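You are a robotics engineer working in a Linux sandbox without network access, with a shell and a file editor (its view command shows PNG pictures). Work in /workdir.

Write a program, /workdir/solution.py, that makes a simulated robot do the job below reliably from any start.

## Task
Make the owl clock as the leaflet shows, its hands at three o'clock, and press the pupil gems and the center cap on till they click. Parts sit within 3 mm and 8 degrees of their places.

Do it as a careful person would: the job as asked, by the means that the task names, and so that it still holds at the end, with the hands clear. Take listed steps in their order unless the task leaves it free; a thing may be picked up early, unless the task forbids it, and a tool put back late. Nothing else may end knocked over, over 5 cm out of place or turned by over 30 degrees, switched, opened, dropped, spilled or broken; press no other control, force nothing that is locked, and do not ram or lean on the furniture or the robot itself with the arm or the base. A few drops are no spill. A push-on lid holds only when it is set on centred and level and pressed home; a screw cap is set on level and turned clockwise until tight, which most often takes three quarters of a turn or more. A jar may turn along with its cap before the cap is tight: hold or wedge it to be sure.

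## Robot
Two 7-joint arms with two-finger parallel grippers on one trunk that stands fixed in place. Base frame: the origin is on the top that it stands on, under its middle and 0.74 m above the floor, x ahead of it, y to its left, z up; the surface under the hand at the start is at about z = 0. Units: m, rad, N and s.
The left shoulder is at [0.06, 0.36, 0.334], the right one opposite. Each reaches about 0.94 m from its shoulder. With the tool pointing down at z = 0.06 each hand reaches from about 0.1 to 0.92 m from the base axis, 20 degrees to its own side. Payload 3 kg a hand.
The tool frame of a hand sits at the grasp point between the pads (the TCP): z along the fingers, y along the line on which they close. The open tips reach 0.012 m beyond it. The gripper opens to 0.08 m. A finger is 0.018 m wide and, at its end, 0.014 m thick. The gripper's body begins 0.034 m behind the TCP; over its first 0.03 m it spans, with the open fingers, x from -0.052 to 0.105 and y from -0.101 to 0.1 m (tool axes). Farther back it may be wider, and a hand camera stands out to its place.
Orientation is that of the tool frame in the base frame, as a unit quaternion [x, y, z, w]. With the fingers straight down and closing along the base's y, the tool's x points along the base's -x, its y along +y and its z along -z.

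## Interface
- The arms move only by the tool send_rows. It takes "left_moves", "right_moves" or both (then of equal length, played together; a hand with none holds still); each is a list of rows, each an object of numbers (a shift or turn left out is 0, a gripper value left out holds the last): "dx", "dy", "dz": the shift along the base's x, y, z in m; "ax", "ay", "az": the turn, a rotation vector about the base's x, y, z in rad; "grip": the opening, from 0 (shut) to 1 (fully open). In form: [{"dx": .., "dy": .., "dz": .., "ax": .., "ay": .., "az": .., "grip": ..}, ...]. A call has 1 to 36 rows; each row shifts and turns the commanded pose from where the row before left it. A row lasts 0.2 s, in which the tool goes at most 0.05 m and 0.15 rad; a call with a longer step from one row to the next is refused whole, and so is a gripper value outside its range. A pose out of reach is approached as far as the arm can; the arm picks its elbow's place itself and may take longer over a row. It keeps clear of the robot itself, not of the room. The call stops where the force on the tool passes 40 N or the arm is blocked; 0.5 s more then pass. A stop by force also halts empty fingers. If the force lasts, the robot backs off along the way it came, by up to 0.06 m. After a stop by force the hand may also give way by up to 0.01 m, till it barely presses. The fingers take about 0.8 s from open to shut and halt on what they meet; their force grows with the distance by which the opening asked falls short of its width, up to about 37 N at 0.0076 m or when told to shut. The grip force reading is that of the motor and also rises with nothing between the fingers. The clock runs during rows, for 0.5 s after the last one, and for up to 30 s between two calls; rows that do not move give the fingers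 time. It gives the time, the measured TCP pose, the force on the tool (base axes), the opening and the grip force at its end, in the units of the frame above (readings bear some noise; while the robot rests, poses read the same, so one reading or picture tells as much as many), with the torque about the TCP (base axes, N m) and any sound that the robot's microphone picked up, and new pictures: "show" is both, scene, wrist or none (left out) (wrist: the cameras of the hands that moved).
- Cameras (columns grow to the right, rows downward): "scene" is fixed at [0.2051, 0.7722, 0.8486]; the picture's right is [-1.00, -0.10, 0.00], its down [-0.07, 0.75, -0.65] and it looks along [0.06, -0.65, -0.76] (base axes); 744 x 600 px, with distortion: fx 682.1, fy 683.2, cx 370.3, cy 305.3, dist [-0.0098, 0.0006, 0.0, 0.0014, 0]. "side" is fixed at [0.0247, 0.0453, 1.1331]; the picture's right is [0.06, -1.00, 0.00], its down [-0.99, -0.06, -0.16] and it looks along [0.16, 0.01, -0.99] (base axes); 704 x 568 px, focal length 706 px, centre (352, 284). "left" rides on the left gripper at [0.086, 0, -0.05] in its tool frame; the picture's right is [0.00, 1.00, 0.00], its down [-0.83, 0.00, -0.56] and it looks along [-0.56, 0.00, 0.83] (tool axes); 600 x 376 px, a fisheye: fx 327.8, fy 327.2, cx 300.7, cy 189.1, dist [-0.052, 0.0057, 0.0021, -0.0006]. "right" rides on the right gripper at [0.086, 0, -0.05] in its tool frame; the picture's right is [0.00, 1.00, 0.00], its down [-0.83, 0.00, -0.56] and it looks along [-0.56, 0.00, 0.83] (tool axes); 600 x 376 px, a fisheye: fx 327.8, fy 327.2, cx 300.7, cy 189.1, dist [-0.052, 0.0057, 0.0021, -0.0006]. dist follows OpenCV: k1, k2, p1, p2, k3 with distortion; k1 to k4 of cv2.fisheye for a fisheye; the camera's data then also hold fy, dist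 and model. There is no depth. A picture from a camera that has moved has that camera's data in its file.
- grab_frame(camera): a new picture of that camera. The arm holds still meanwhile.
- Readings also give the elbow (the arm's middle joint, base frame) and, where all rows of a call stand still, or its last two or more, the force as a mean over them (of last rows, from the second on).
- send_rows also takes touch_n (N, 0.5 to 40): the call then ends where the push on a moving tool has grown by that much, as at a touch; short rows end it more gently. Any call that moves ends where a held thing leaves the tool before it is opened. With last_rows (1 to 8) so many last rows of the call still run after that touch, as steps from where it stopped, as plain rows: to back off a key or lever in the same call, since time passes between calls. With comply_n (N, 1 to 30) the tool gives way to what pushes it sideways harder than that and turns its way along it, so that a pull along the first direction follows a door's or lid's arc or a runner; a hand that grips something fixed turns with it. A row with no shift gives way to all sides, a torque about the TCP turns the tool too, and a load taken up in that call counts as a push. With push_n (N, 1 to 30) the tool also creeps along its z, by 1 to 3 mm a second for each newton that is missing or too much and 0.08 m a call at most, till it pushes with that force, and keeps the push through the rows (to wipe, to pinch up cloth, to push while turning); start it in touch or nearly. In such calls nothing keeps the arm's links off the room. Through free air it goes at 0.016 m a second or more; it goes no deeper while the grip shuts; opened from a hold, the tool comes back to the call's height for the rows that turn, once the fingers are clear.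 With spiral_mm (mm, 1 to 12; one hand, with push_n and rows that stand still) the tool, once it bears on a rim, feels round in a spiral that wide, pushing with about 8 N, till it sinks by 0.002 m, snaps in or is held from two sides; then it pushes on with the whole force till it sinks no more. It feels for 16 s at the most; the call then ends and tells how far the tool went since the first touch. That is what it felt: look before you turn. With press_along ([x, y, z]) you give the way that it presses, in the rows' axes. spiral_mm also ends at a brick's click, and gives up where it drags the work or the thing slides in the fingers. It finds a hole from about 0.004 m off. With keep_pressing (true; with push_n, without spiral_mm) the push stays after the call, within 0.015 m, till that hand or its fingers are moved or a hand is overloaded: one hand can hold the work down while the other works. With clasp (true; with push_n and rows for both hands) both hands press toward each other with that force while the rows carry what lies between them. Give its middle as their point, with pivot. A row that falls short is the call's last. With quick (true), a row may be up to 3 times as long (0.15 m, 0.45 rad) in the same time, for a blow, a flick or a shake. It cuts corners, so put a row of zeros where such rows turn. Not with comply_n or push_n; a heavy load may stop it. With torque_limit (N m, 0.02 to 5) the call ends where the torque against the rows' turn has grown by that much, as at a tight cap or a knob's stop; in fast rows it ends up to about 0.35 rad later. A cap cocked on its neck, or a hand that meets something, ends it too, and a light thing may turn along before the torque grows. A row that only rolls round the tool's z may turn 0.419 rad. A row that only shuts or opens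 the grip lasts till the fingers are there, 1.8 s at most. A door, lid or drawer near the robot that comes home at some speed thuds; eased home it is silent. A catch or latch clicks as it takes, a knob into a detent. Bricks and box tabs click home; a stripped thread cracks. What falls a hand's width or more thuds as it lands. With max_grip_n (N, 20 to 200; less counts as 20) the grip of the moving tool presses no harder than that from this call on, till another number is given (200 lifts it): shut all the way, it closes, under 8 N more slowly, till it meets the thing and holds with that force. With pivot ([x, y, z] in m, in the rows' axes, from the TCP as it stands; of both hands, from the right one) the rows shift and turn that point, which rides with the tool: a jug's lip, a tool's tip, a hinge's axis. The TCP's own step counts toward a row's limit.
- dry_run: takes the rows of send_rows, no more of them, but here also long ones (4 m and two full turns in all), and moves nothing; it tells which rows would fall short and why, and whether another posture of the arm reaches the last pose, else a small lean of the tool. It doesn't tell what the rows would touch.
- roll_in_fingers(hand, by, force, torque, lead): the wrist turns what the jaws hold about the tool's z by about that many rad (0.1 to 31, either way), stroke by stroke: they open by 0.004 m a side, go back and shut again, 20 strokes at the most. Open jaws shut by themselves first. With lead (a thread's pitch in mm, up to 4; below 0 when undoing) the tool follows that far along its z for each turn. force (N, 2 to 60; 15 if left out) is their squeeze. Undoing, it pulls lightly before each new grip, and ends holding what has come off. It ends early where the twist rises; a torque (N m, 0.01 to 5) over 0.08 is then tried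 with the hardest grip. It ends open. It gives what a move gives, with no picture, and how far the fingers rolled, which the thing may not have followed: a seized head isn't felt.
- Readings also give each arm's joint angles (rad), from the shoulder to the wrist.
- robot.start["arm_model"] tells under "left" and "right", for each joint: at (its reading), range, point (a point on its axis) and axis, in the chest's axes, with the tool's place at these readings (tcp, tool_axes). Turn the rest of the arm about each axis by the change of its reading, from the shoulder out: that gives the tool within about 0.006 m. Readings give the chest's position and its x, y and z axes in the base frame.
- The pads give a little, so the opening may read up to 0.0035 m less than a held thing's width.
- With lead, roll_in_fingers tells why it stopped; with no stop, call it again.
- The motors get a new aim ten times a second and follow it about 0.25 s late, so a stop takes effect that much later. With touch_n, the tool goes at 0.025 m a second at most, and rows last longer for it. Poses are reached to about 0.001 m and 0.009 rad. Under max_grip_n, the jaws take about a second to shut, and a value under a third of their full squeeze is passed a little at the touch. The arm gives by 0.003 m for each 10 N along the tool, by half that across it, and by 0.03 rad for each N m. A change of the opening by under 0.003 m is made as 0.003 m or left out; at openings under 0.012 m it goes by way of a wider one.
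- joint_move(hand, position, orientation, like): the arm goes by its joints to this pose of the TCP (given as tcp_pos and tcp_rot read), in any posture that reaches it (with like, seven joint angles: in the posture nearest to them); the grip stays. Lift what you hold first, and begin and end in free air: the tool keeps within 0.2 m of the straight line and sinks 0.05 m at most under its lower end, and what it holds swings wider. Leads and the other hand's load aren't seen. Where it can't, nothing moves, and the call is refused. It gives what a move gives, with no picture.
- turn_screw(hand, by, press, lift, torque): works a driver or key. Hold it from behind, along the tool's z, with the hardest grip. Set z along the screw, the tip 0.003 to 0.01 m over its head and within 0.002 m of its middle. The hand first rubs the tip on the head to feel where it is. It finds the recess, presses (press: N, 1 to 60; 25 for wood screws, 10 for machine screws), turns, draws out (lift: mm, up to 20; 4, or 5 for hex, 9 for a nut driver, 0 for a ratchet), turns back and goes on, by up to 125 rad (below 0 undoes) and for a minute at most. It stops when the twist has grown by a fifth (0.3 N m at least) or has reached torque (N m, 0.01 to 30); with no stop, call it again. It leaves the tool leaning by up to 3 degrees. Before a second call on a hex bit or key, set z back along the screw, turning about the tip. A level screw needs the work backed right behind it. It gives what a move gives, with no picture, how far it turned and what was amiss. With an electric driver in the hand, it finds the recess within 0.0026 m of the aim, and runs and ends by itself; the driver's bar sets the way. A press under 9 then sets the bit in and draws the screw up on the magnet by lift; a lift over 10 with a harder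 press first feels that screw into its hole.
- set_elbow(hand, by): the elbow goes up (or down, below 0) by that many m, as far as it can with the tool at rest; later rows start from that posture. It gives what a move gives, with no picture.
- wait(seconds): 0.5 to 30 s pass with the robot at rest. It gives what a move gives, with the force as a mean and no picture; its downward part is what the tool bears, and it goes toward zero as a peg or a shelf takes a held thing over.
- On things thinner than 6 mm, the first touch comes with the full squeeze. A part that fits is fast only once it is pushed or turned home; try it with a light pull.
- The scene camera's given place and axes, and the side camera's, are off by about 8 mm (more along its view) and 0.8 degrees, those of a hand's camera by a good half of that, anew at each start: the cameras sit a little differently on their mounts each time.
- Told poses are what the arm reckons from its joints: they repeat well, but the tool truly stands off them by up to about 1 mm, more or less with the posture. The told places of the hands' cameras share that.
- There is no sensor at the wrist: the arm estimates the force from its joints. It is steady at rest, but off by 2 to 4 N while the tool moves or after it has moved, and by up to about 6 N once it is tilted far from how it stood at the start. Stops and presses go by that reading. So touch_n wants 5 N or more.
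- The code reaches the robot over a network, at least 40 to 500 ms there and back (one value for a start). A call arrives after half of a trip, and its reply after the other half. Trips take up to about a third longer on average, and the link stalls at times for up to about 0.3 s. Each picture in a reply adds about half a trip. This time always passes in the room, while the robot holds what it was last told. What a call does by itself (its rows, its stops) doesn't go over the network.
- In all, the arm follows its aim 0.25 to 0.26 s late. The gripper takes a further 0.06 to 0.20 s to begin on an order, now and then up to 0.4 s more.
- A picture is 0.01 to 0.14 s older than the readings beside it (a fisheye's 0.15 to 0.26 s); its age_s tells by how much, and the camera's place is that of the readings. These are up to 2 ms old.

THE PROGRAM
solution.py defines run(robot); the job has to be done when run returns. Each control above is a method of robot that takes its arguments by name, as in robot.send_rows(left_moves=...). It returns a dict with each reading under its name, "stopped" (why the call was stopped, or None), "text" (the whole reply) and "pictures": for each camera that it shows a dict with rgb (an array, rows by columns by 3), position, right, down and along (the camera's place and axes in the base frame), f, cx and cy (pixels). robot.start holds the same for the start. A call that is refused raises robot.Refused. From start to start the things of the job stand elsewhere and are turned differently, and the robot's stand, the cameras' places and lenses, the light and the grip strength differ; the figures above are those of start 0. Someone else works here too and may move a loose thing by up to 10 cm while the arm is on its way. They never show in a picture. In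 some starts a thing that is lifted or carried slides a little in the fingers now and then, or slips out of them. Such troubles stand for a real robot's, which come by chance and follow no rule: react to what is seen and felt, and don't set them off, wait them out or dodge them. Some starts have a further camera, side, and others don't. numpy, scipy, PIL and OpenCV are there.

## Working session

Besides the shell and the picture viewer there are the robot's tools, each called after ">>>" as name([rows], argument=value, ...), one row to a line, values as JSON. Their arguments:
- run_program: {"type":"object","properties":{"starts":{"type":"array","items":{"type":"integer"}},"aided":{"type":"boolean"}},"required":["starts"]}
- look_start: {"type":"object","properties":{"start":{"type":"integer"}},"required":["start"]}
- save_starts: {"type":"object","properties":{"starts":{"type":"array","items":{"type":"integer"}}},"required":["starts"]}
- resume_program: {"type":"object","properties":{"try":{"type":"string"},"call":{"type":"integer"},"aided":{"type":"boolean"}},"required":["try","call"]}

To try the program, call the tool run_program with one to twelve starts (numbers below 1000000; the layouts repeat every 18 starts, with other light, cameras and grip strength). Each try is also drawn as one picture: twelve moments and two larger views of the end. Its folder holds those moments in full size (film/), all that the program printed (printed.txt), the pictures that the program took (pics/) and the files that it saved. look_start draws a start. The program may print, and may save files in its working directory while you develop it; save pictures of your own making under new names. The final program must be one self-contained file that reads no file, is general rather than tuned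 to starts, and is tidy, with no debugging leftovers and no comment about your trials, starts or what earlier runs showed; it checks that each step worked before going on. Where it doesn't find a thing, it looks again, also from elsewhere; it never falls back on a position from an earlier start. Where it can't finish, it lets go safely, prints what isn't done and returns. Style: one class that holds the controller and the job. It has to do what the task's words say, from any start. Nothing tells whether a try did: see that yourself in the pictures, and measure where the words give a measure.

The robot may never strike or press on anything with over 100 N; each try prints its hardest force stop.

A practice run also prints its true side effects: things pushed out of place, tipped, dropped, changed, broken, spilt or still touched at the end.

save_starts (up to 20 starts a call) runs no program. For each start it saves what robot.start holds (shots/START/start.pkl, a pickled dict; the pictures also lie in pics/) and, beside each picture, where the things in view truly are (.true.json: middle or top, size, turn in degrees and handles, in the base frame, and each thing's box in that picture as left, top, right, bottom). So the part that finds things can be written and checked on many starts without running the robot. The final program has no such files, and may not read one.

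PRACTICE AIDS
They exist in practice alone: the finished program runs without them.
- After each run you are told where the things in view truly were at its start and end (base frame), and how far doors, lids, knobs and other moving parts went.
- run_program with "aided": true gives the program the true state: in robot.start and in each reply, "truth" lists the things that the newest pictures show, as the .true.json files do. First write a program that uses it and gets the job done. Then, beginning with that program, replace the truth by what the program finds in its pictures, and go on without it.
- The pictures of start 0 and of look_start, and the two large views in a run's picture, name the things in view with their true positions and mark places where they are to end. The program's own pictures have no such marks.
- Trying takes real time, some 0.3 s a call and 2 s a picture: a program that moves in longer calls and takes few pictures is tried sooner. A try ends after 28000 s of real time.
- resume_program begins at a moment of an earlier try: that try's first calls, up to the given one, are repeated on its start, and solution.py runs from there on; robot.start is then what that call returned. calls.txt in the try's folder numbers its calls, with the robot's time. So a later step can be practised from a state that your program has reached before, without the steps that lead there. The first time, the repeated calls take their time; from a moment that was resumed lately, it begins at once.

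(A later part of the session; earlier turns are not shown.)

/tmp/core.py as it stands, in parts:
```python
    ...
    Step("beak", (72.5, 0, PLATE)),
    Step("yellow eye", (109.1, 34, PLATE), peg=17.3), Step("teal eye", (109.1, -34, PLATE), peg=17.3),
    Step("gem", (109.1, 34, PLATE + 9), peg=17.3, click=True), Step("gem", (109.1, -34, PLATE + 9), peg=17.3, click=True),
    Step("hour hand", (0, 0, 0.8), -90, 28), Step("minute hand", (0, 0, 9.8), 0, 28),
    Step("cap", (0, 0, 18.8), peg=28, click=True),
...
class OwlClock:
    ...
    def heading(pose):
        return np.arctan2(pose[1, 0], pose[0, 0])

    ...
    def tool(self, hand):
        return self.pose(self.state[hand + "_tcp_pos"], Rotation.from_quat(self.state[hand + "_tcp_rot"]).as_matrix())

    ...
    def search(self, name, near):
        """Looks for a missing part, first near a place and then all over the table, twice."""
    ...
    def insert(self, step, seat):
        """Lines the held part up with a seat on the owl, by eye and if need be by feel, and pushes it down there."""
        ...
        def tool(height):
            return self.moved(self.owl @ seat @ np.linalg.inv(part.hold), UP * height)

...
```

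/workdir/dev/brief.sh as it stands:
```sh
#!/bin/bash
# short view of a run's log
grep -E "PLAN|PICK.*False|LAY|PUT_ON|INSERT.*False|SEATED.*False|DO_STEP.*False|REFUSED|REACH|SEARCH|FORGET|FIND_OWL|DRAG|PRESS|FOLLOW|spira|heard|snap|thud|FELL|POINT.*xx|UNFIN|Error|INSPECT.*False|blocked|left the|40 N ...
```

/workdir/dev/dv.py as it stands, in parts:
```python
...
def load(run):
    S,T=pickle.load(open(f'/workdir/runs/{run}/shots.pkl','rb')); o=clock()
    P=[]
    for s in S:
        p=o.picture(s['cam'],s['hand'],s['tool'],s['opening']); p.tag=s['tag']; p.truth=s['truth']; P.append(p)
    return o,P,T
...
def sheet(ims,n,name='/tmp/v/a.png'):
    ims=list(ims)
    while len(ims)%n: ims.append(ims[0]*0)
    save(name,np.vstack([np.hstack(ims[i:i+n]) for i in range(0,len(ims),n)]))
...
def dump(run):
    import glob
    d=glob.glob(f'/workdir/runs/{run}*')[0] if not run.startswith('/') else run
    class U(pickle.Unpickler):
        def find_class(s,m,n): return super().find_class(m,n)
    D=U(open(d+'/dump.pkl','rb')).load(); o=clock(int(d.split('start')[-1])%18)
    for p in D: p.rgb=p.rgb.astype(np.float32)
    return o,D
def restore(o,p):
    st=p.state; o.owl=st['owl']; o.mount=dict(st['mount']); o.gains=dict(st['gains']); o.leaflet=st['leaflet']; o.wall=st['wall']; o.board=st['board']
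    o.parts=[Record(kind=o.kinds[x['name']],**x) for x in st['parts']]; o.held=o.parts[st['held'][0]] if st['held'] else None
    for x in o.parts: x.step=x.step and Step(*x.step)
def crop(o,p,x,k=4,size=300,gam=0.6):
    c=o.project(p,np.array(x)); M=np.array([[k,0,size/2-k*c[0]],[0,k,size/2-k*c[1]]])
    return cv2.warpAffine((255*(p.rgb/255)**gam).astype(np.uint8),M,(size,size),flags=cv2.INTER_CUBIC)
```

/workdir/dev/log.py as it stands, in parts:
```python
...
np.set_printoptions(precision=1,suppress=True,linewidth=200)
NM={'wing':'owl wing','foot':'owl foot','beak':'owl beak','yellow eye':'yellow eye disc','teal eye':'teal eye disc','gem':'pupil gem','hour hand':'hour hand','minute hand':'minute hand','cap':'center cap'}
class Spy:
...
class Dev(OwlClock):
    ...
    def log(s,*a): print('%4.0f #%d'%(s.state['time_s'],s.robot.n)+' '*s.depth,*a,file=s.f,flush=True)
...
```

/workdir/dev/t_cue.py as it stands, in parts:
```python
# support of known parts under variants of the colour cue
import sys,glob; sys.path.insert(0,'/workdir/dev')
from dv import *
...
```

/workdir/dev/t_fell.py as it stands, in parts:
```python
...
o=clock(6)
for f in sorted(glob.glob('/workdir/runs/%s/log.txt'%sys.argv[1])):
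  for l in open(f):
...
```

View /tmp/v/a.png

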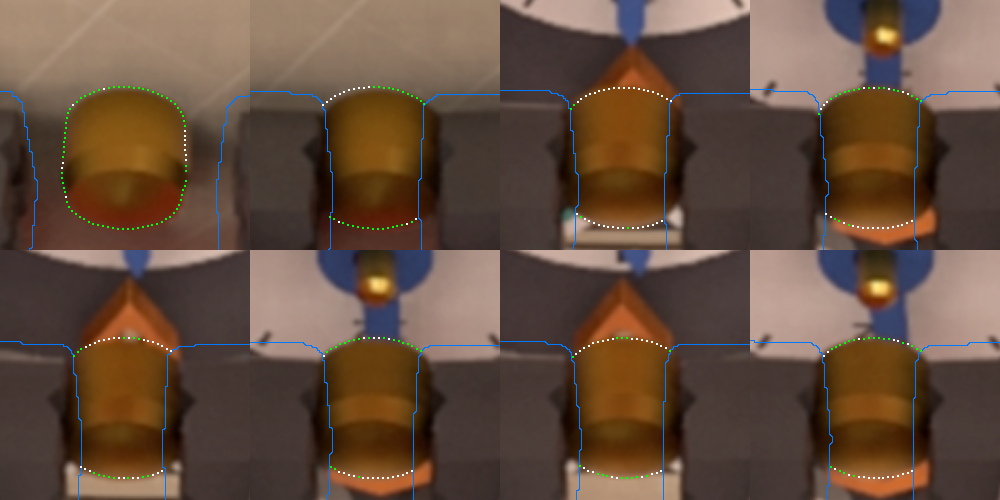

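```bash
cd /workdir && cat > dev/t_slide.py <<'E'
# true motion of the held part in the tool frame against what the program believed
import sys,glob,re; sys.path.insert(0,'/workdir/dev')
from dv import *
NM={'wing':'owl wing','foot':'owl foot','beak':'owl beak','yellow eye':'yellow eye disc','teal eye':'teal eye disc','gem':'pupil gem','hour hand':'hour hand','minute hand':'minute hand','cap':'center cap'}
tot=0
for run in sorted(sum([glob.glob('/workdir/runs/'+g) for g in sys.argv[1:]],[])):
    o,D=dump(run); log=open(run+'/log.txt').read()
    last=None
    for k,p in enumerate(D):
        st=p.state
        name=st['parts'][st['held'][0]]['name'] if st['held'] else (D[k+1].state['parts'][D[k+1].state['held'][0]]['name'] if k+1<len(D) and D[k+1].state['held'] and p.by=='pick' else None)
        if name is None or not p.truth: last=None; continue
        T=[t for t in p.truth if t['name']==NM[name]]
        if not T: continue
        t=min(T,key=lambda t:np.linalg.norm(t['centre']-p.tool[:3,3]))
        c=(np.array(t['centre'])-p.tool[:3,3])@p.tool[:3,:3]*1e3
        yaw=(t['yaw']-np.degrees(o.heading(p.tool)))%360
        if last is not None:
            tot+=1
            said='FOLLOW_HOLD pic%d ->'%k in log
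            d=c-last[0]; dy=(yaw-last[1]+180)%360-180
            if said or np.linalg.norm(d)>2 or abs(dy)>4 and name not in('gem','cap'):
                m=re.search(r'follow_hold \w+ \[%d\] (.*)'%k,log)
                print(run[-11:],k,name,p.by,'true',d.round(1),'yaw %.0f tilt %s->%s'%(dy,last[2],t['tilt']),'SAID' if said else '-',re.sub(' +',' ',m.group(1)) if m else '')
        last=c,yaw,t['tilt']
print(tot)
E
python dev/t_slide.py '011*' '012*' '014*'
```

```text
/011_start1 19 wing insert true [-0.5  1.  -0.2] yaw -1 tilt 0->0 SAID s0.99 n153 [-1.1 0.2 -0.2] [0.3 0.2 0.2]
/011_start1 37 foot lay true [ 0.4 -0.1  0.1] yaw 0 tilt 0->0 SAID s0.98 n154 [-1.6 0.4 0.1] [ 0.1 -0.3 0.3]
/011_start1 45 foot insert true [1.7 0.1 1.8] yaw 0 tilt 0->0 SAID s1.00 n151 [1.4 0.1 1.2] [ 0.1 -0.3 -0.4]
/011_start1 54 foot insert true [1.5 0.6 1.3] yaw -1 tilt 0->0 SAID s0.98 n160 [1. 0.1 1.7] [-0.1 -0.1 0.7]
/011_start1 108 hour hand lay true [-0.9 -0.3  0.3] yaw 59 tilt 90->48 - s0.80 n63 [ 0.1 -0. -0. ] [ 0. -0.9 -0.1]
/011_start1 136 cap insert true [-0.3 -0.1  0.5] yaw 1 tilt 0->0 SAID s0.70 n31 [-2.9 -0.1 3.4] [-0. 0.8 0. ]
011_start17 53 foot insert true [1.2 0.3 2.2] yaw -0 tilt 0->0 SAID s0.97 n147 [ 0.9 -0.2 1.9] [-0. -0.1 0.1]
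011_start17 62 foot insert true [-0.6 -0.2  2.3] yaw -1 tilt 0->0 SAID s0.81 n133 [-1.1 0.1 1.8] [0.2 0.3 0.1]
/011_start5 41 foot lay true [-0.  -0.2  2.6] yaw 0 tilt 1->1 SAID s0.73 n120 [ 0.9 -0.2 1.9] [ 1. 0.6 -1.9]
/011_start5 64 foot lay true [1.6 0.6 2.4] yaw -4 tilt 0->1 SAID s0.79 n120 [0.7 0.1 1.9] [-2.2 -1.6 2.2]
/011_start5 98 teal eye insert true [-0.5 -0.5  4.6] yaw -1 tilt 0->0 SAID s0.88 n129 [-0.8 -0.1 3.7] [0.2 0.3 0. ]
/011_start5 135 minute hand lay true [-0.1 -0.7 -0. ] yaw -1 tilt 16->0 SAID s0.67 n33 [-0.4 -0.1 1.8] [-0.4 4.6 0.2]
/011_start5 154 cap insert true [ 0.2  0.4 -0.5] yaw 0 tilt 1->1 SAID s0.87 n41 [-1.3 0. 2.2] [ 0. 0.4 -0. ]
012_start10 46 foot insert true [-4.1  1.   3.7] yaw -1 tilt 0->0 SAID s0.97 n154 [-3.8 -0.2 2.7] [-0.8 0.6 0.4]
012_start10 82 gem insert true [0.1 0.3 0.1] yaw -9 tilt 0->0 SAID s0.87 n41 [-1.4 -0.1 -0.2] [-0. 0.4 -0. ]
012_start10 83 gem insert true [-0.7 -0.   0. ] yaw 0 tilt 0->0 SAID s0.60 n30 [ 2.7 -0.1 -2.6] [-0. -0.6 -0. ]
012_start10 121 cap insert true [-0.2  1.   0.6] yaw -0 tilt 0->0 SAID s0.86 n38 [ 5. -0.1 -4.2] [-0. -1.4 -0. ]
012_start10 122 cap lay true [ 0.1 -0.2 -0.4] yaw 0 tilt 0->1 SAID s0.79 n34 [-4.4 -0.1 4.1] [-0. 1.1 0. ]
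012_start10 131 cap insert true [-0.1  1.1 -0.6] yaw 0 tilt 0->0 SAID s0.73 n32 [ 5.9 -0.2 -4.5] [-0. -1.5 -0. ]
012_start10 132 cap lay true [ 0.7 -0.5  0.8] yaw 0 tilt 0->0 SAID s0.67 n30 [-4.9 -0.1 4.8] [-0. 1.6 -0. ]
012_start11 121 cap insert true [-0.1  0.4  0.2] yaw 1 tilt 0->0 SAID s0.78 n32 [-2.5 -0. 2.1] [0. 1. 0.]
012_start12 117 minute hand insert true [ 0.6  0.3 -0.2] yaw 0 tilt 4->3 SAID s0.73 n118 [ 1.5 -0.2 -0.2] [-0.2 -0.8 0.4]
012_start15 28 wing insert true [0.  0.7 1. ] yaw 0 tilt 0->0 SAID s0.97 n147 [1.4 0.2 0.2] [-0.4 0. 0.2]
012_start15 128 cap insert true [ 0.9  0.2 -0.5] yaw -0 tilt 0->0 SAID s0.85 n34 [-1.4 0.1 1.9] [0. 0.8 0. ]
012_start17 123 minute hand lay true [-0.2 -0.3 -0.4] yaw 91 tilt 90->49 - s0.91 n109 [-0.2 -0.1 -0.5] [ 0.4 -3.8 0.8]
/012_start6 28 wing insert true [0.7 0.  0.9] yaw -1 tilt 0->2 SAID s0.97 n127 [ 1.7 -0.1 0.2] [-0. 2.4 1.1]
/012_start8 75 foot lay true [-0.  -1.1 -0.2] yaw -1 tilt 0->0 SAID s0.77 n89 [-1.7 0.1 0.3] [ 0.1 -0.3 0.2]
/012_start8 167 minute hand lay true [-0.2  0.2  0.5] yaw -13 tilt 41->6 - s0.61 n80 [ 0.4 -0. -0.3] [-0. -0.2 -0.1]
/012_start9 49 foot lay true [-0.9 -1.9  3.3] yaw 0 tilt 0->1 SAID s0.79 n116 [-1.8 -0. 2.1] [ 0.5 -0.1 0.1]
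/012_start9 87 teal eye insert true [-1.1  2.3 -0.1] yaw -0 tilt 0->0 - s0.86 n127 [ 1. -0.2 0.1] [-0. 0.2 -0. ]
/012_start9 88 teal eye insert true [ 0.8 -0.9  0.5] yaw -1 tilt 0->0 SAID s0.87 n128 [ 1.1 -0.2 0.4] [-0. 0.2 -0. ]
/012_start9 97 gem insert true [-0.1 -0.1  0.2] yaw 0 tilt 1->1 SAID s0.66 n37 [ 4.8 -0.1 -3. ] [-0. -0.5 0. ]
/012_start9 105 gem insert true [-0.   0.8  0. ] yaw -1 tilt 1->1 SAID s0.88 n52 [ 1.6 -0. 0.3] [0. 1. 0.]
/012_start9 117 gem insert true [-1.5  0.9  0.7] yaw -0 tilt 0->0 SAID s0.88 n49 [1.6 0.1 0.1] [0. 0.5 0. ]
/012_start9 136 minute hand insert true [ 4.7 11.2  1.3] yaw 42 tilt 0->1 SAID s0.61 n66 [1.8 0.2 0.3] [-0. 0.4 -0. ]
014_start18 44 foot insert true [-0.6 -0.2 -0.1] yaw 0 tilt 0->0 SAID s0.98 n142 [-1.5 0.1 -0.1] [0. 0.1 0. ]
014_start18 53 foot insert true [-0.2  0.1  0.9] yaw -0 tilt 0->0 SAID s0.97 n143 [1.3 0.3 0.4] [0. 0.1 0.4]
014_start18 128 cap insert true [-0.2 -0.2  0.4] yaw 0 tilt 0->0 SAID s0.65 n28 [-2.7 0.1 1.5] [0. 0.2 0. ]
014_start20 44 foot insert true [-1.1  0.1  0.8] yaw -0 tilt 0->0 SAID s0.95 n137 [-2.2 -0.1 0.2] [-0. -0.1 0. ]
014_start20 80 teal eye insert true [-0.5  0.2  0.4] yaw 20 tilt 0->0 - s0.84 n122 [-0.3 0.1 0.5] [ 0.1 -0.1 -0. ]
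014_start20 108 hour hand insert true [ 0.1  0.1 -0.7] yaw 0 tilt 0->0 SAID s0.80 n66 [-1.3 0.2 -0.2] [ 0.2 0.6 -0.1]
014_start20 127 cap insert true [0.4 0.2 0.4] yaw -0 tilt 0->0 SAID s0.87 n39 [-1.1 -0.1 1.8] [-0. 1. -0.]
014_start22 44 foot lay true [-0.   0.2  0.2] yaw -5 tilt 27->5 - s0.67 n95 [-0.3 -0.3 -0.1] [ 0.1 0. -0.1]
014_start22 138 cap insert true [-0.2  0.2  0. ] yaw 0 tilt 0->0 SAID s0.56 n24 [ 4.5 0.1 -4.2] [ 0. -1.6 -0. ]
014_start22 139 cap lay true [-0.  -0.7 -2. ] yaw 11 tilt 0->33 - s0.12 n5 [-12.4 0. 6.6] [0. 1.3 0. ]
014_start22 147 cap insert true [-0.2  0.7  0.7] yaw 1 tilt 0->0 SAID s0.69 n27 [ 4.7 0. -4.7] [-0. -1. -0.]
014_start22 148 cap lay true [-0.5  0.1 -3.4] yaw 2 tilt 0->32 - s0.15 n6 [-13.1 -0.1 7. ] [-0. 1.3 -0. ]
014_start22 156 cap insert true [-0.4  0.2  0.1] yaw 0 tilt 0->0 SAID s0.66 n25 [ 6.1 -0. -5.8] [-0. -1.2 -0. ]
014_start24 60 foot lay true [-1.2  0.9  1.9] yaw -5 tilt 30->8 SAID s0.78 n128 [ 0.1 -0. 2.8] [-1.2 0.7 0.5]
014_start24 68 foot insert true [ 0.5 -0.1  3.2] yaw -1 tilt 0->0 SAID s0.99 n149 [ 0.8 -0. 3.2] [-0.1 0. 0.7]
014_start24 106 gem lay true [ 0.3 -0.2  0.6] yaw -1 tilt 0->0 SAID s0.93 n51 [ 2.5 -0.1 -1.6] [-0. 0.1 -0. ]
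014_start24 132 hour hand insert true [1.1 6.5 1.5] yaw -43 tilt 1->4 - s0.37 n51 [-1.5 -0.1 0.2] [ 0. -3.9 -0. ]
014_start24 169 cap insert true [ 0.4 -0.1  0.2] yaw 1 tilt 0->0 SAID s0.74 n31 [ 6.3 -0. -5.1] [-0. -1.5 0. ]
014_start24 170 cap lay true [-3.1  0.6 -3.9] yaw 23 tilt 0->53 - s0.49 n19 [-1.3 0. -3.3] [ 0. -0.1 -0. ]
014_start24 196 cap lay true [-3.9 -0.1  1.3] yaw -72 tilt 88->72 SAID s0.95 n38 [-3. -0.1 0.5] [ 0. -0.5 0. ]
014_start25 19 wing lay true [ 0.2 -0.   0.3] yaw -1 tilt 9->3 SAID s0.92 n139 [ 1.5 -0.2 -0.1] [0.2 0.6 0.2]
014_start25 36 wing insert true [ 0.9 -1.7  0.8] yaw 0 tilt 0->0 SAID s0.99 n91 [0.1 0.3 0.6] [0.3 2.3 0.6]
014_start25 125 minute hand insert true [-0.9 -1.3  0.8] yaw 0 tilt 0->1 SAID s0.61 n94 [0.3 0.1 1. ] [ 0.2 -0. 0.1]
014_start25 136 cap insert true [-0.4 -0.4  0.6] yaw -1 tilt 1->1 SAID s0.66 n27 [-2.3 -0.1 2.7] [-0. 0.2 0. ]
014_start27 33 wing insert true [-0.5 -0.2  1.2] yaw 1 tilt 0->3 SAID s0.96 n146 [ 0.3 -0.1 0.7] [ 0. -3.1 -0.9]
014_start27 51 foot insert true [-0.1 -0.1  0.5] yaw 1 tilt 0->0 SAID s0.98 n151 [ 2.1 0.1 -1. ] [-0.1 0.1 -0.3]
014_start31 19 wing lay true [-0.  -0.1  0.2] yaw 0 tilt 7->2 SAID s0.94 n148 [1.1 0.1 0.4] [ 0.2 0.1 -0. ]
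014_start31 99 gem insert true [0.6 0.4 0.8] yaw -0 tilt 0->0 SAID s0.97 n56 [ 1.8 0.1 -0.5] [-0. 0.6 0. ]
014_start31 126 minute hand insert true [-0.1  0.  -0.4] yaw -1 tilt 1->1 SAID s0.78 n58 [-2.2 -1.1 -0.4] [-1.2 -2.3 -0. ]
014_start31 138 cap insert true [-0.5 -0.4 -0.2] yaw -0 tilt 1->1 SAID s0.78 n35 [-0.9 -0. 2. ] [ 0. 0.2 -0. ]
014_start32 44 foot lay true [-0.7  0.6  0.6] yaw -0 tilt 26->5 SAID s0.62 n65 [ 1. 0. -2.1] [-0.2 -4.6 0.3]
014_start32 136 minute hand insert true [-0.6  1.1  0.7] yaw -0 tilt 0->0 SAID s0.94 n99 [ 2.3 -0. -0.8] [-0.1 0.1 -0.2]
014_start34 100 hour hand insert true [1.3 1.2 0.4] yaw -1 tilt 1->1 SAID s0.87 n114 [-1.6 0.2 0. ] [ 0.2 -0.8 -0. ]
014_start34 130 cap insert true [-0.6  0.5 -0.8] yaw -0 tilt 0->0 SAID s0.63 n27 [ 5.4 -0.1 -4.4] [ 0. -1. -0.]
014_start34 131 cap lay true [-0.3 -0.1 -2.1] yaw 12 tilt 0->35 - s0.10 n4 [-11.8 -0.1 5.8] [-0. 0.9 -0. ]
014_start34 143 cap insert true [-0.2  0.5 -0.6] yaw -1 tilt 0->0 SAID s0.68 n30 [-1.3 0.2 1.8] [ 0. -0. 0.]
531
```

```bash
cd /workdir && awk '$1>=660 && $1<=800' runs/014_start31/log.txt | sed -e 's/  */ /g' | cut -c1-160 | grep -v "RECOGN\|keep_track\|fit pick\|fit insert\|seated owl" | head -70
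```

```text
 661 #497 send r True grip z22.8 [ 0.2 -0. 0. ] [-0. 0.1 -0.2] F[ 0.4 0.5 -0.4] w17.2
 665 #501 PICK hour hand[328.2 139.6 8.5] h-136 l0 -> True
 669 #505 fit follow_hold red [115] s0.86 n95 [-0.3 0.2 0.3] [0.1 0. 0.1]
 671 #508 fit follow_hold red [116] s0.84 n90 [-0.7 0.2 0.2] [0.1 0.5 0.1]
 672 #509 send r True touch=12 z83.5 [ 0.1 -0.3 0.2] [-0. 0.3 -0.2] F[-0.8 1.7 -0.6] w17.2
 673 #510 send r True touch=12 z77.8 [ 0.2 0. -0.5] [-0. 0.3 -0.2] F[-0.9 0.8 0.4] w17.2
 673 #511 REPLY send_rows stopped in row 11 (right hand): the force on the tool changed by as much as was asked; the 
 676 #511 send r False touch=10 z48.9 [0. 0.1 1.3] [-0. 0.3 -0.2] F[-0.4 -0.1 1.3] w17.2
 676 #511 INSERT hour hand -> True
 677 #512 send r True grip z48.8 [ 0. 0. -0.1] [0. 0. 0.] F[-0.3 0. 0.8] w28.1
 678 #513 PUT_ON hour hand -> True
 680 #515 fit seated red [117] s0.87 n111 [-0.2 0.3 -0.6] [-0.1 -0.3 -0.1]
 680 #515 SEATED hour hand[289.7 -21.2 34.6] h-90 l0 -> True
 680 #515 DO_STEP hour hand -> True
 685 #519 fit seated red [118] s0.88 n93 [-0.3 0. -0.4] [ 0.1 0.4 -0. ]
 685 #519 SEATED hour hand[290.3 -21. 34.6] h-90 l0 -> True
 685 #519 POINT hour hand[290.3 -21. 34.6] h-90 l0 -> None
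 696 #525 INSPECT minute hand[ 261.7 -154.1 8.9] h-124 l0 -> True
 696 #525 PLAN minute hand[ 261.7 -154.1 8.9] h-124 l0 -> way(left True tot0.1 g0.0 w18 at[ 262. -154. 23.] z[-0.0, -0.0, -1.0] yaw-79)
 709 #531 send l True grip z114.9 [-0.2 -0.4 -0.1] [ 0.2 -0.2 0.1] F[-1.7 1. -0.3] w28.1
 714 #535 send l True touch=12 z48.0 [ 0.1 -0.3 0. ] [ 0. -0.2 0.1] F[-1.2 -1.2 1.7] w28.1
 716 #538 send l True touch=12 z22.8 [-0.1 0. -0.1] [0. 0. 0.1] F[-1.8 -2.6 1.4] w28.1
 719 #541 send l True grip z22.9 [-0.1 0.1 0. ] [0. 0. 0.1] F[-1.9 -2.5 1.3] w16.6
 723 #545 PICK minute hand[ 261.4 -155.5 8.7] h-124 l0 -> True
 728 #549 fit follow_hold blue [125] s0.18 n14 [ 3.4 -0.1 -3.9] [-0.1 2.8 0. ]
 731 #552 fit follow_hold blue [126] s0.78 n58 [-2.2 -1.1 -0.4] [-1.2 -2.3 -0. ]
 731 #552 FOLLOW_HOLD pic126 -> True
 732 #553 send l True touch=12 z83.0 [ 0.4 0.2 -0.2] [-0. -0.1 -0.3] F[-2.2 0.4 0. ] w16.6
 733 #554 send l True touch=12 z78.4 [ 0.8 -0.2 0.2] [-0. -0.1 -0.3] F[-2.2 -0.2 1.4] w16.6
 735 #555 send l True touch=10 z57.7 [-0.2 -0.4 1.2] [-0. -0.1 -0.3] F[-1.5 0. 3.3] w16.6
 735 #555 INSERT minute hand -> True
 736 #556 send l True grip z56.3 [-0.1 -0.6 -0.2] [-0. -0.1 -0.3] F[-1.4 -0.7 0.5] w27.6
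 737 #557 PUT_ON minute hand -> True
 738 #559 fit seated blue [127] s0.79 n107 [ 0.2 -0.1 -0.3] [0.2 0. 0.6]
 738 #559 SEATED minute hand[289.7 -22.2 43.7] h-1 l0 -> True
 738 #559 DO_STEP minute hand -> True
 744 #563 fit seated blue [128] s0.93 n133 [ 0.1 -0.1 -1.5] [ 0.6 -0.4 0.4]
 744 #563 SEATED minute hand[289.8 -20.6 43.7] h-1 l0 -> True
 747 #565 send l True grip z118.1 [-0.1 -0.4 0.1] [-0.1 0. -0.1] F[-0.9 0.8 0.3] w27.6
 750 #567 send l True touch=12 z57.7 [-0.3 -0.3 -0.3] [-0.1 0. -0.1] F[-2.3 -0.3 -0.3] w27.6
 752 #568 send l True grip z57.7 [-0.3 -0.1 -0.3] [-0.1 0. -0.1] F[-2.1 0. -0.3] w16.4
 754 #570 send l True grip z57.7 [-0.3 0.1 -0.3] [ 0.1 -0.2 -0.1] F[-1.2 -0.4 1.1] w28.3
 760 #575 fit seated blue [129] s0.90 n128 [-0.2 -0.2 -1.5] [0.1 0.1 0.3]
 760 #575 SEATED minute hand[289.6 -20.8 43.7] h-1 l0 -> True
 764 #577 send l True grip z118.4 [0.1 0.1 0.4] [0. 0.1 0.1] F[ 0.8 0. -1.4] w28.3
 767 #579 send l True touch=12 z58.3 [ 0.2 -0.6 0.3] [0. 0.1 0.1] F[-1.9 -1.2 0.1] w28.3
 768 #580 send l True grip z58.2 [ 0.2 -0.5 0.2] [0. 0.1 0.1] F[-1.5 -1.2 0. ] w16.1
 770 #582 send l True grip z58.2 [ 0.5 -0.4 0.2] [-0.1 0.1 -0.1] F[-2.4 -1.2 0.3] w28.1
 776 #587 fit seated blue [130] s0.86 n124 [-0.4 0. -1. ] [-0.1 0.2 -1.3]
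 776 #587 SEATED minute hand[289.3 -20.9 43.8] h-1 l0 -> True
 779 #589 send l True grip z117.9 [ 0.1 0. -0.2] [ 0.1 -0.1 -0.1] F[-1.2 -0.3 0.7] w28.1
 782 #591 send l True touch=12 z58.4 [-0.1 -0.4 0.3] [ 0.1 -0.1 -0.1] F[-1.5 -1.5 1.9] w28.1
 783 #592 send l True grip z58.5 [-0.1 -0.4 0.4] [ 0.2 -0.2 -0.1] F[-1.2 -1.5 2.1] w17.4
 786 #594 send l True grip z58.5 [ 0.2 -0.2 0.4] [ 0.1 0.1 -0.1] F[-1.5 -1.3 -0.2] w28.3
 792 #599 fit seated blue [131] s0.87 n125 [-0.1 0.2 -0.9] [0. 0.2 0.3]
 792 #599 SEATED minute hand[288.5 -21.1 43.7] h-1 l0 -> True
 792 #599 POINT minute hand[288.5 -21.1 43.7] h-1 l0 -> None
 800 #605 INSPECT cap[ 319.1 -226.1 9. ] h47 l0 -> True
 800 #605 PLAN cap[ 319.1 -226.1 9. ] h47 l0 -> way(left True tot0.1 g0.0 w16 at[ 319. -226. 23.] z[-0.0, -0.0, -1.0] yaw-65)
```

```bash
cd /workdir && cat > /tmp/t1.py <<'E'
import sys; sys.path.insert(0,'/workdir/dev')
from dv import *
for run,a,b in (('014_start31',112,142),('014_start24',130,172)):
  o,D=dump(run)
  for n in range(a,b):
    p=D[n]
    T={t['name']:t for t in p.truth}
    f=lambda k:'%s z%.3f y%4.0f t%s'%(k[:4],T[k]['centre'][2],T[k]['yaw'],T[k]['tilt']) if k in T else '-'
    print(n,p.by,f('hour hand'),f('minute hand'),end=' || ' if n%2==0 else '\n')
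E
python /tmp/t1.py
```

```text
112 pick hour z0.014 y 134 t0 minu z0.014 y 146 t0 || 113 pick hour z0.014 y 134 t0 minu z0.014 y 146 t0
114 pick hour z0.014 y 133 t0 minu z0.014 y 146 t0 || 115 insert hour z0.090 y 180 t1 minu z0.014 y 146 t0
116 insert hour z0.081 y 180 t1 minu z0.014 y 146 t0 || 117 confirm hour z0.040 y 180 t0 minu z0.014 y 146 t0
118 look hour z0.040 y 180 t0 minu z0.014 y 146 t0 || 119 look hour z0.040 y 180 t0 minu z0.014 y 146 t0
120 look hour z0.040 y 180 t0 minu z0.014 y 146 t0 || 121 pick hour z0.040 y 180 t0 minu z0.014 y 146 t0
122 pick hour z0.040 y 180 t0 minu z0.014 y 146 t0 || 123 pick hour z0.040 y 180 t0 minu z0.014 y 146 t0
124 pick hour z0.040 y 180 t0 minu z0.014 y 177 t1 || 125 insert hour z0.040 y 180 t0 minu z0.099 y -59 t1
126 insert hour z0.040 y 180 t0 minu z0.082 y -60 t1 || 127 confirm hour z0.040 y 179 t0 minu z0.049 y -60 t0
128 look hour z0.040 y 179 t0 minu z0.049 y -60 t0 || 129 look hour z0.040 y 179 t0 minu z0.049 y-108 t0
130 look hour z0.040 y-177 t0 minu z0.049 y-113 t0 || 131 look hour z0.040 y-162 t0 minu z0.049 y -90 t0
132 look hour z0.040 y-162 t0 minu z0.049 y -90 t0 || 133 look hour z0.040 y-162 t0 minu z0.049 y -90 t0
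134 pick hour z0.040 y-162 t0 minu z0.049 y -90 t0 || 135 pick hour z0.040 y-162 t0 minu z0.049 y -90 t0
136 pick hour z0.040 y-162 t0 minu z0.049 y -90 t0 || 137 pick hour z0.040 y-162 t0 minu z0.049 y -90 t0
138 insert hour z0.040 y-162 t0 minu z0.049 y -90 t0 || 139 insert hour z0.040 y-162 t0 minu z0.049 y -90 t0
140 confirm hour z0.040 y-162 t0 minu z0.049 y -90 t0 || 141 look hour z0.040 y-162 t0 minu z0.049 y -90 t0
130 pick hour z0.005 y-124 t0 minu z0.005 y 117 t0 || 131 pick hour z0.005 y-124 t1 minu z0.005 y 117 t0
132 insert hour z0.088 y 138 t4 minu z0.005 y 117 t0 || 133 insert hour z0.080 y 138 t4 minu z0.005 y 117 t0
134 confirm hour z0.040 y 139 t0 minu z0.005 y 117 t0 || 135 look hour z0.040 y 139 t0 minu z0.005 y 117 t0
136 look hour z0.040 y 180 t0 minu z0.005 y 117 t0 || 137 look hour z0.040 y 180 t0 minu z0.005 y 117 t0
138 look hour z0.040 y 180 t0 minu z0.005 y 117 t0 || 139 look hour z0.040 y 180 t0 minu z0.005 y 117 t0
140 look hour z0.040 y 180 t0 minu z0.005 y 117 t0 || 141 pick hour z0.040 y 180 t0 minu z0.005 y 117 t0
142 pick hour z0.040 y 180 t0 minu z0.005 y 117 t0 || 143 pick hour z0.040 y 180 t0 minu z0.005 y 117 t0
144 pick hour z0.040 y 180 t0 minu z0.005 y 117 t0 || 145 lay hour z0.040 y 180 t0 minu z0.101 y  45 t0
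146 look hour z0.040 y 180 t0 minu z0.014 y  45 t0 || 147 look hour z0.040 y 180 t0 minu z0.014 y  45 t0
148 pick hour z0.040 y 180 t0 minu z0.014 y  45 t0 || 149 pick hour z0.040 y 180 t0 minu z0.014 y  45 t0
150 pick hour z0.040 y 180 t0 minu z0.014 y  45 t0 || 151 pick hour z0.040 y 180 t0 minu z0.014 y  44 t0
152 look hour z0.040 y 180 t0 minu z0.014 y  22 t0 || 153 look hour z0.040 y 180 t0 minu z0.014 y  22 t0
154 pick hour z0.040 y 180 t0 minu z0.014 y  22 t0 || 155 pick hour z0.040 y 180 t0 minu z0.014 y  22 t0
156 pick hour z0.040 y 180 t0 minu z0.014 y  22 t0 || 157 pick hour z0.040 y 180 t0 minu z0.014 y  22 t0
158 insert hour z0.040 y 180 t0 minu z0.099 y -89 t0 || 159 insert hour z0.040 y 180 t0 minu z0.081 y -89 t0
160 confirm hour z0.040 y 180 t0 minu z0.049 y -89 t0 || 161 look hour z0.040 y 180 t0 minu z0.049 y -89 t0
162 look hour z0.040 y 180 t0 minu z0.049 y -89 t0 || 163 look hour z0.040 y 180 t0 minu z0.049 y -89 t0
164 pick hour z0.040 y 180 t0 minu z0.049 y -89 t0 || 165 pick hour z0.040 y 180 t0 minu z0.049 y -89 t0
166 pick hour z0.040 y 180 t0 minu z0.049 y -89 t0 || 167 pick hour z0.040 y 180 t0 minu z0.049 y -89 t0
168 insert hour z0.040 y 180 t0 minu z0.049 y -89 t0 || 169 insert hour z0.040 y 180 t0 minu z0.049 y -89 t0
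170 lay hour z0.040 y-179 t0 minu z0.049 y -90 t0 || 171 look hour z0.040 y-179 t0 minu z0.049 y -90 t0
```

```bash
cd /workdir && cat > dev/t_grip.py <<'E'
# how parts turn when the fingers close, by the angle of the grip
import sys,glob,re; sys.path.insert(0,'/workdir/dev')
from dv import *
NM={'wing':'owl wing','foot':'owl foot','beak':'owl beak','yellow eye':'yellow eye disc','teal eye':'teal eye disc','gem':'pupil gem','hour hand':'hour hand','minute hand':'minute hand','cap':'center cap'}
rows=[]
for run in sorted(sum([glob.glob('/workdir/runs/'+g) for g in sys.argv[1:]],[])):
    o,D=dump(run)
    for k,p in enumerate(D[:-1]):
        if p.by=='pick' and D[k+1].state['held'] and not p.state['held']:
            name=D[k+1].state['parts'][D[k+1].state['held'][0]]['name']; r=[]
            for q in D[k-1:k+2]:
                T=[t for t in q.truth if t['name']==NM[name]]
                if not T: break
                t=min(T,key=lambda t:np.linalg.norm(t['centre']-q.tool[:3,3]))
                r.append(((t['yaw']+90-np.degrees(o.heading(q.tool))+90)%180-90,t['tilt']))
            if len(r)==3: rows.append((name,r,p.opening*1e3,p.tool[2,3]*1e3,np.degrees(np.arccos(-p.tool[2,2])),run[-7:]))
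for name in ('hour hand','minute hand','foot','wing','beak'):
    print(name)
    for n,r,w,z,lean,run in sorted([x for x in rows if x[0]==name],key=lambda x:abs(x[1][0][0])):
        if r[0][1]<3 and ('hand' in name or abs(r[0][0]-r[2][0])>3 and abs(r[0][0]-r[2][0])<170): print('  %4.0f %4.0f %4.0f t%d w%.1f z%.1f l%.0f'%(r[0][0],r[1][0],r[2][0],r[2][1],w,z,lean),end=' |')
    print()
E
python dev/t_grip.py '011*' '012*' '014*'
```

```text
hour hand
     0    0    0 t0 w17.3 z22.6 l0 |    -0   -0   -1 t0 w17.1 z23.0 l0 |     0    0    0 t0 w17.0 z22.9 l0 |     0    0   -0 t1 w17.1 z23.1 l0 |    -0   -0   -0 t0 w16.9 z23.0 l0 |     0    0    0 t0 w17.2 z22.8 l0 |     0   -1    0 t1 w17.2 z22.8 l0 |    22   22   22 t0 w16.0 z22.8 l0 |   -22  -22  -22 t0 w16.0 z24.1 l0 |    22   22   22 t0 w16.1 z23.4 l0 |   -23  -23  -23 t0 w16.1 z14.8 l0 |   -23  -23  -23 t0 w16.0 z15.7 l17 |   -23  -23  -22 t0 w15.9 z14.5 l0 |   -23  -23  -23 t0 w15.8 z23.0 l0 |    45   45   45 t0 w17.2 z23.8 l0 |    45   29   28 t1 w16.3 z22.7 l0 |    45   45    3 t4 w17.2 z14.5 lnan |   -67  -68  -67 t0 w16.2 z24.1 l0 |    90   90   90 t0 w17.3 z23.4 l0 |
minute hand
     0    0   -0 t0 w17.0 z23.2 l0 |    -0    1    1 t0 w17.2 z23.8 l0 |    -0   -0   42 t1 w17.2 z13.9 lnan |     0    0    1 t1 w16.9 z25.7 l17 |     0    0    0 t0 w17.3 z14.3 l0 |    -1   -1   -1 t0 w16.7 z24.2 l9 |   -22  -22  -22 t0 w15.9 z23.4 l0 |    22   22   22 t0 w16.1 z26.1 l52 |   -23  -23  -23 t0 w16.1 z22.9 l0 |    23   23   22 t0 w16.2 z23.2 l0 |    45   45   45 t1 w16.9 z24.9 l20 |   -45  -14  -14 t1 w16.6 z22.9 l0 |    45   46   47 t1 w17.0 z24.3 l0 |   -67  -67  -67 t0 w16.0 z18.8 l52 |   -68  -67  -67 t0 w15.9 z24.6 l9 |   -89   87   87 t3 w16.8 z25.0 l17 |   -89   90   89 t0 w16.6 z25.2 l20 |   -90   90   90 t1 w17.2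 z23.8 l0 |    90   90   90 t0 w17.0 z23.7 l0 |
foot
    -0   -2   -3 t0 w34.8 z23.9 lnan |     0   -4   -4 t0 w34.7 z23.1 l0 |    -0   -4   -4 t0 w34.8 z22.7 l0 |     0   -4   -3 t0 w34.5 z23.4 l0 |     0   -4   -3 t0 w34.6 z23.5 l0 |     0   -3   -3 t0 w34.8 z23.5 lnan |    -0   -4   -4 t0 w34.8 z23.0 l0 |     1   -2   -3 t0 w34.5 z23.5 l0 |     1   -2   -3 t0 w34.5 z24.5 l0 |     1   -1   -3 t0 w34.7 z25.8 l17 |     1   -3   -3 t0 w34.5 z25.2 l17 |    70   90  -90 t1 w22.2 z16.5 l17 |    90   90   86 t1 w21.9 z17.9 l40 |
wing

beak
/workdir/dev/t_grip.py:16: RuntimeWarning: invalid value encountered in arccos
  if len(r)==3: rows.append((name,r,p.opening*1e3,p.tool[2,3]*1e3,np.degrees(np.arccos(-p.tool[2,2])),run[-7:]))
```

```bash
cd /workdir && dev/brief.sh runs/014_start27 150 | grep -v "PUT_ON.*True\|snap\|FELL" | head -40; cat > /tmp/t1.py <<'E'
import sys; sys.path.insert(0,'/workdir/dev')
from dv import *
o,D=dump('014_start27')
ims=[]
for n in range(len(D)-17,len(D)-1,2):
    p=D[n]; restore(o,p); ims.append(crop(o,p,[.319,-.07,.014],k=1.6,size=250,gam=.6)); print(n,p.by,p.told[:3,3].round(2),end=' ')
last=None
for n,p in enumerate(D):
    t=[t for t in p.truth if 'body' in t['name']]
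    if t and (last is None or np.linalg.norm(np.subtract(t[0]['centre'],last))>.004): last=t[0]['centre']; print('\nowl',n,p.by,last,p.tool[:3,3].round(3))
sheet(ims,4)
E
rm -f /tmp/v/a.png; python /tmp/t1.py
```

```text
 8 #4 FIND_OWL .. -> pic0
 33 #19 FIND_OWL .. -> pic5
 106 #63 PLAN wing[ 417.7 -176.2 8.5] h84 l0 -> way(right True tot1.2 g0.5 w33 at[ 419. -168. 23.] z[0.0, -0.0, -1.0] yaw84)
 154 #103 PLAN wing[426.1 398.1 8.7] h61 l0 -> way(left True tot1.2 g0.5 w33 at[430. 405. 23.] z[0.0, -0.0, -1.0] yaw61)
 179 #123 FOLLOW_HOLD pic33 -> True
 201 #140 PLAN foot[261.5 208.5 9.2] h104 l0 -> way(right True tot0.1 g0.0 w36 at[262. 206. 24.] z[0.0, 0.0, -1.0] yaw104)
 256 #182 PLAN foot[134.5 202.4 -0.1] h-132 l0 -> way(right True tot2.2 g2.0 w23 at[138. 205. 17.] z[-0.25, 0.23, -0.94] yaw138)
 283 #204 FOLLOW_HOLD pic51 -> True
 382 #269 SEARCH beak -> None
 382 #269 DO_STEP beak -> False
 386 #272 SEATED wing[322.7 85.8 33.4] h1 l0 -> False
 390 #275 UNFINISHED -> ..
53 confirm [0.23 0.07 0.12] 55 look [0.38 0.12 0.27] 57 look [ 0.34 -0.22  0.27] 59 look [0.17 0.32 0.34] 61 look [ 0.2  -0.04  0.25] 63 look [0.39 0.22 0.25] 65 look [0.26 0.08 0.25] 67 look [ 0.18 -0.06  0.25] 
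owl 0 look [0.325, 0.08, 0.036] [0.31 0.06 0.31]

owl 2 look [0.348, 0.01, 0.036] [0.3  0.08 0.12]
```

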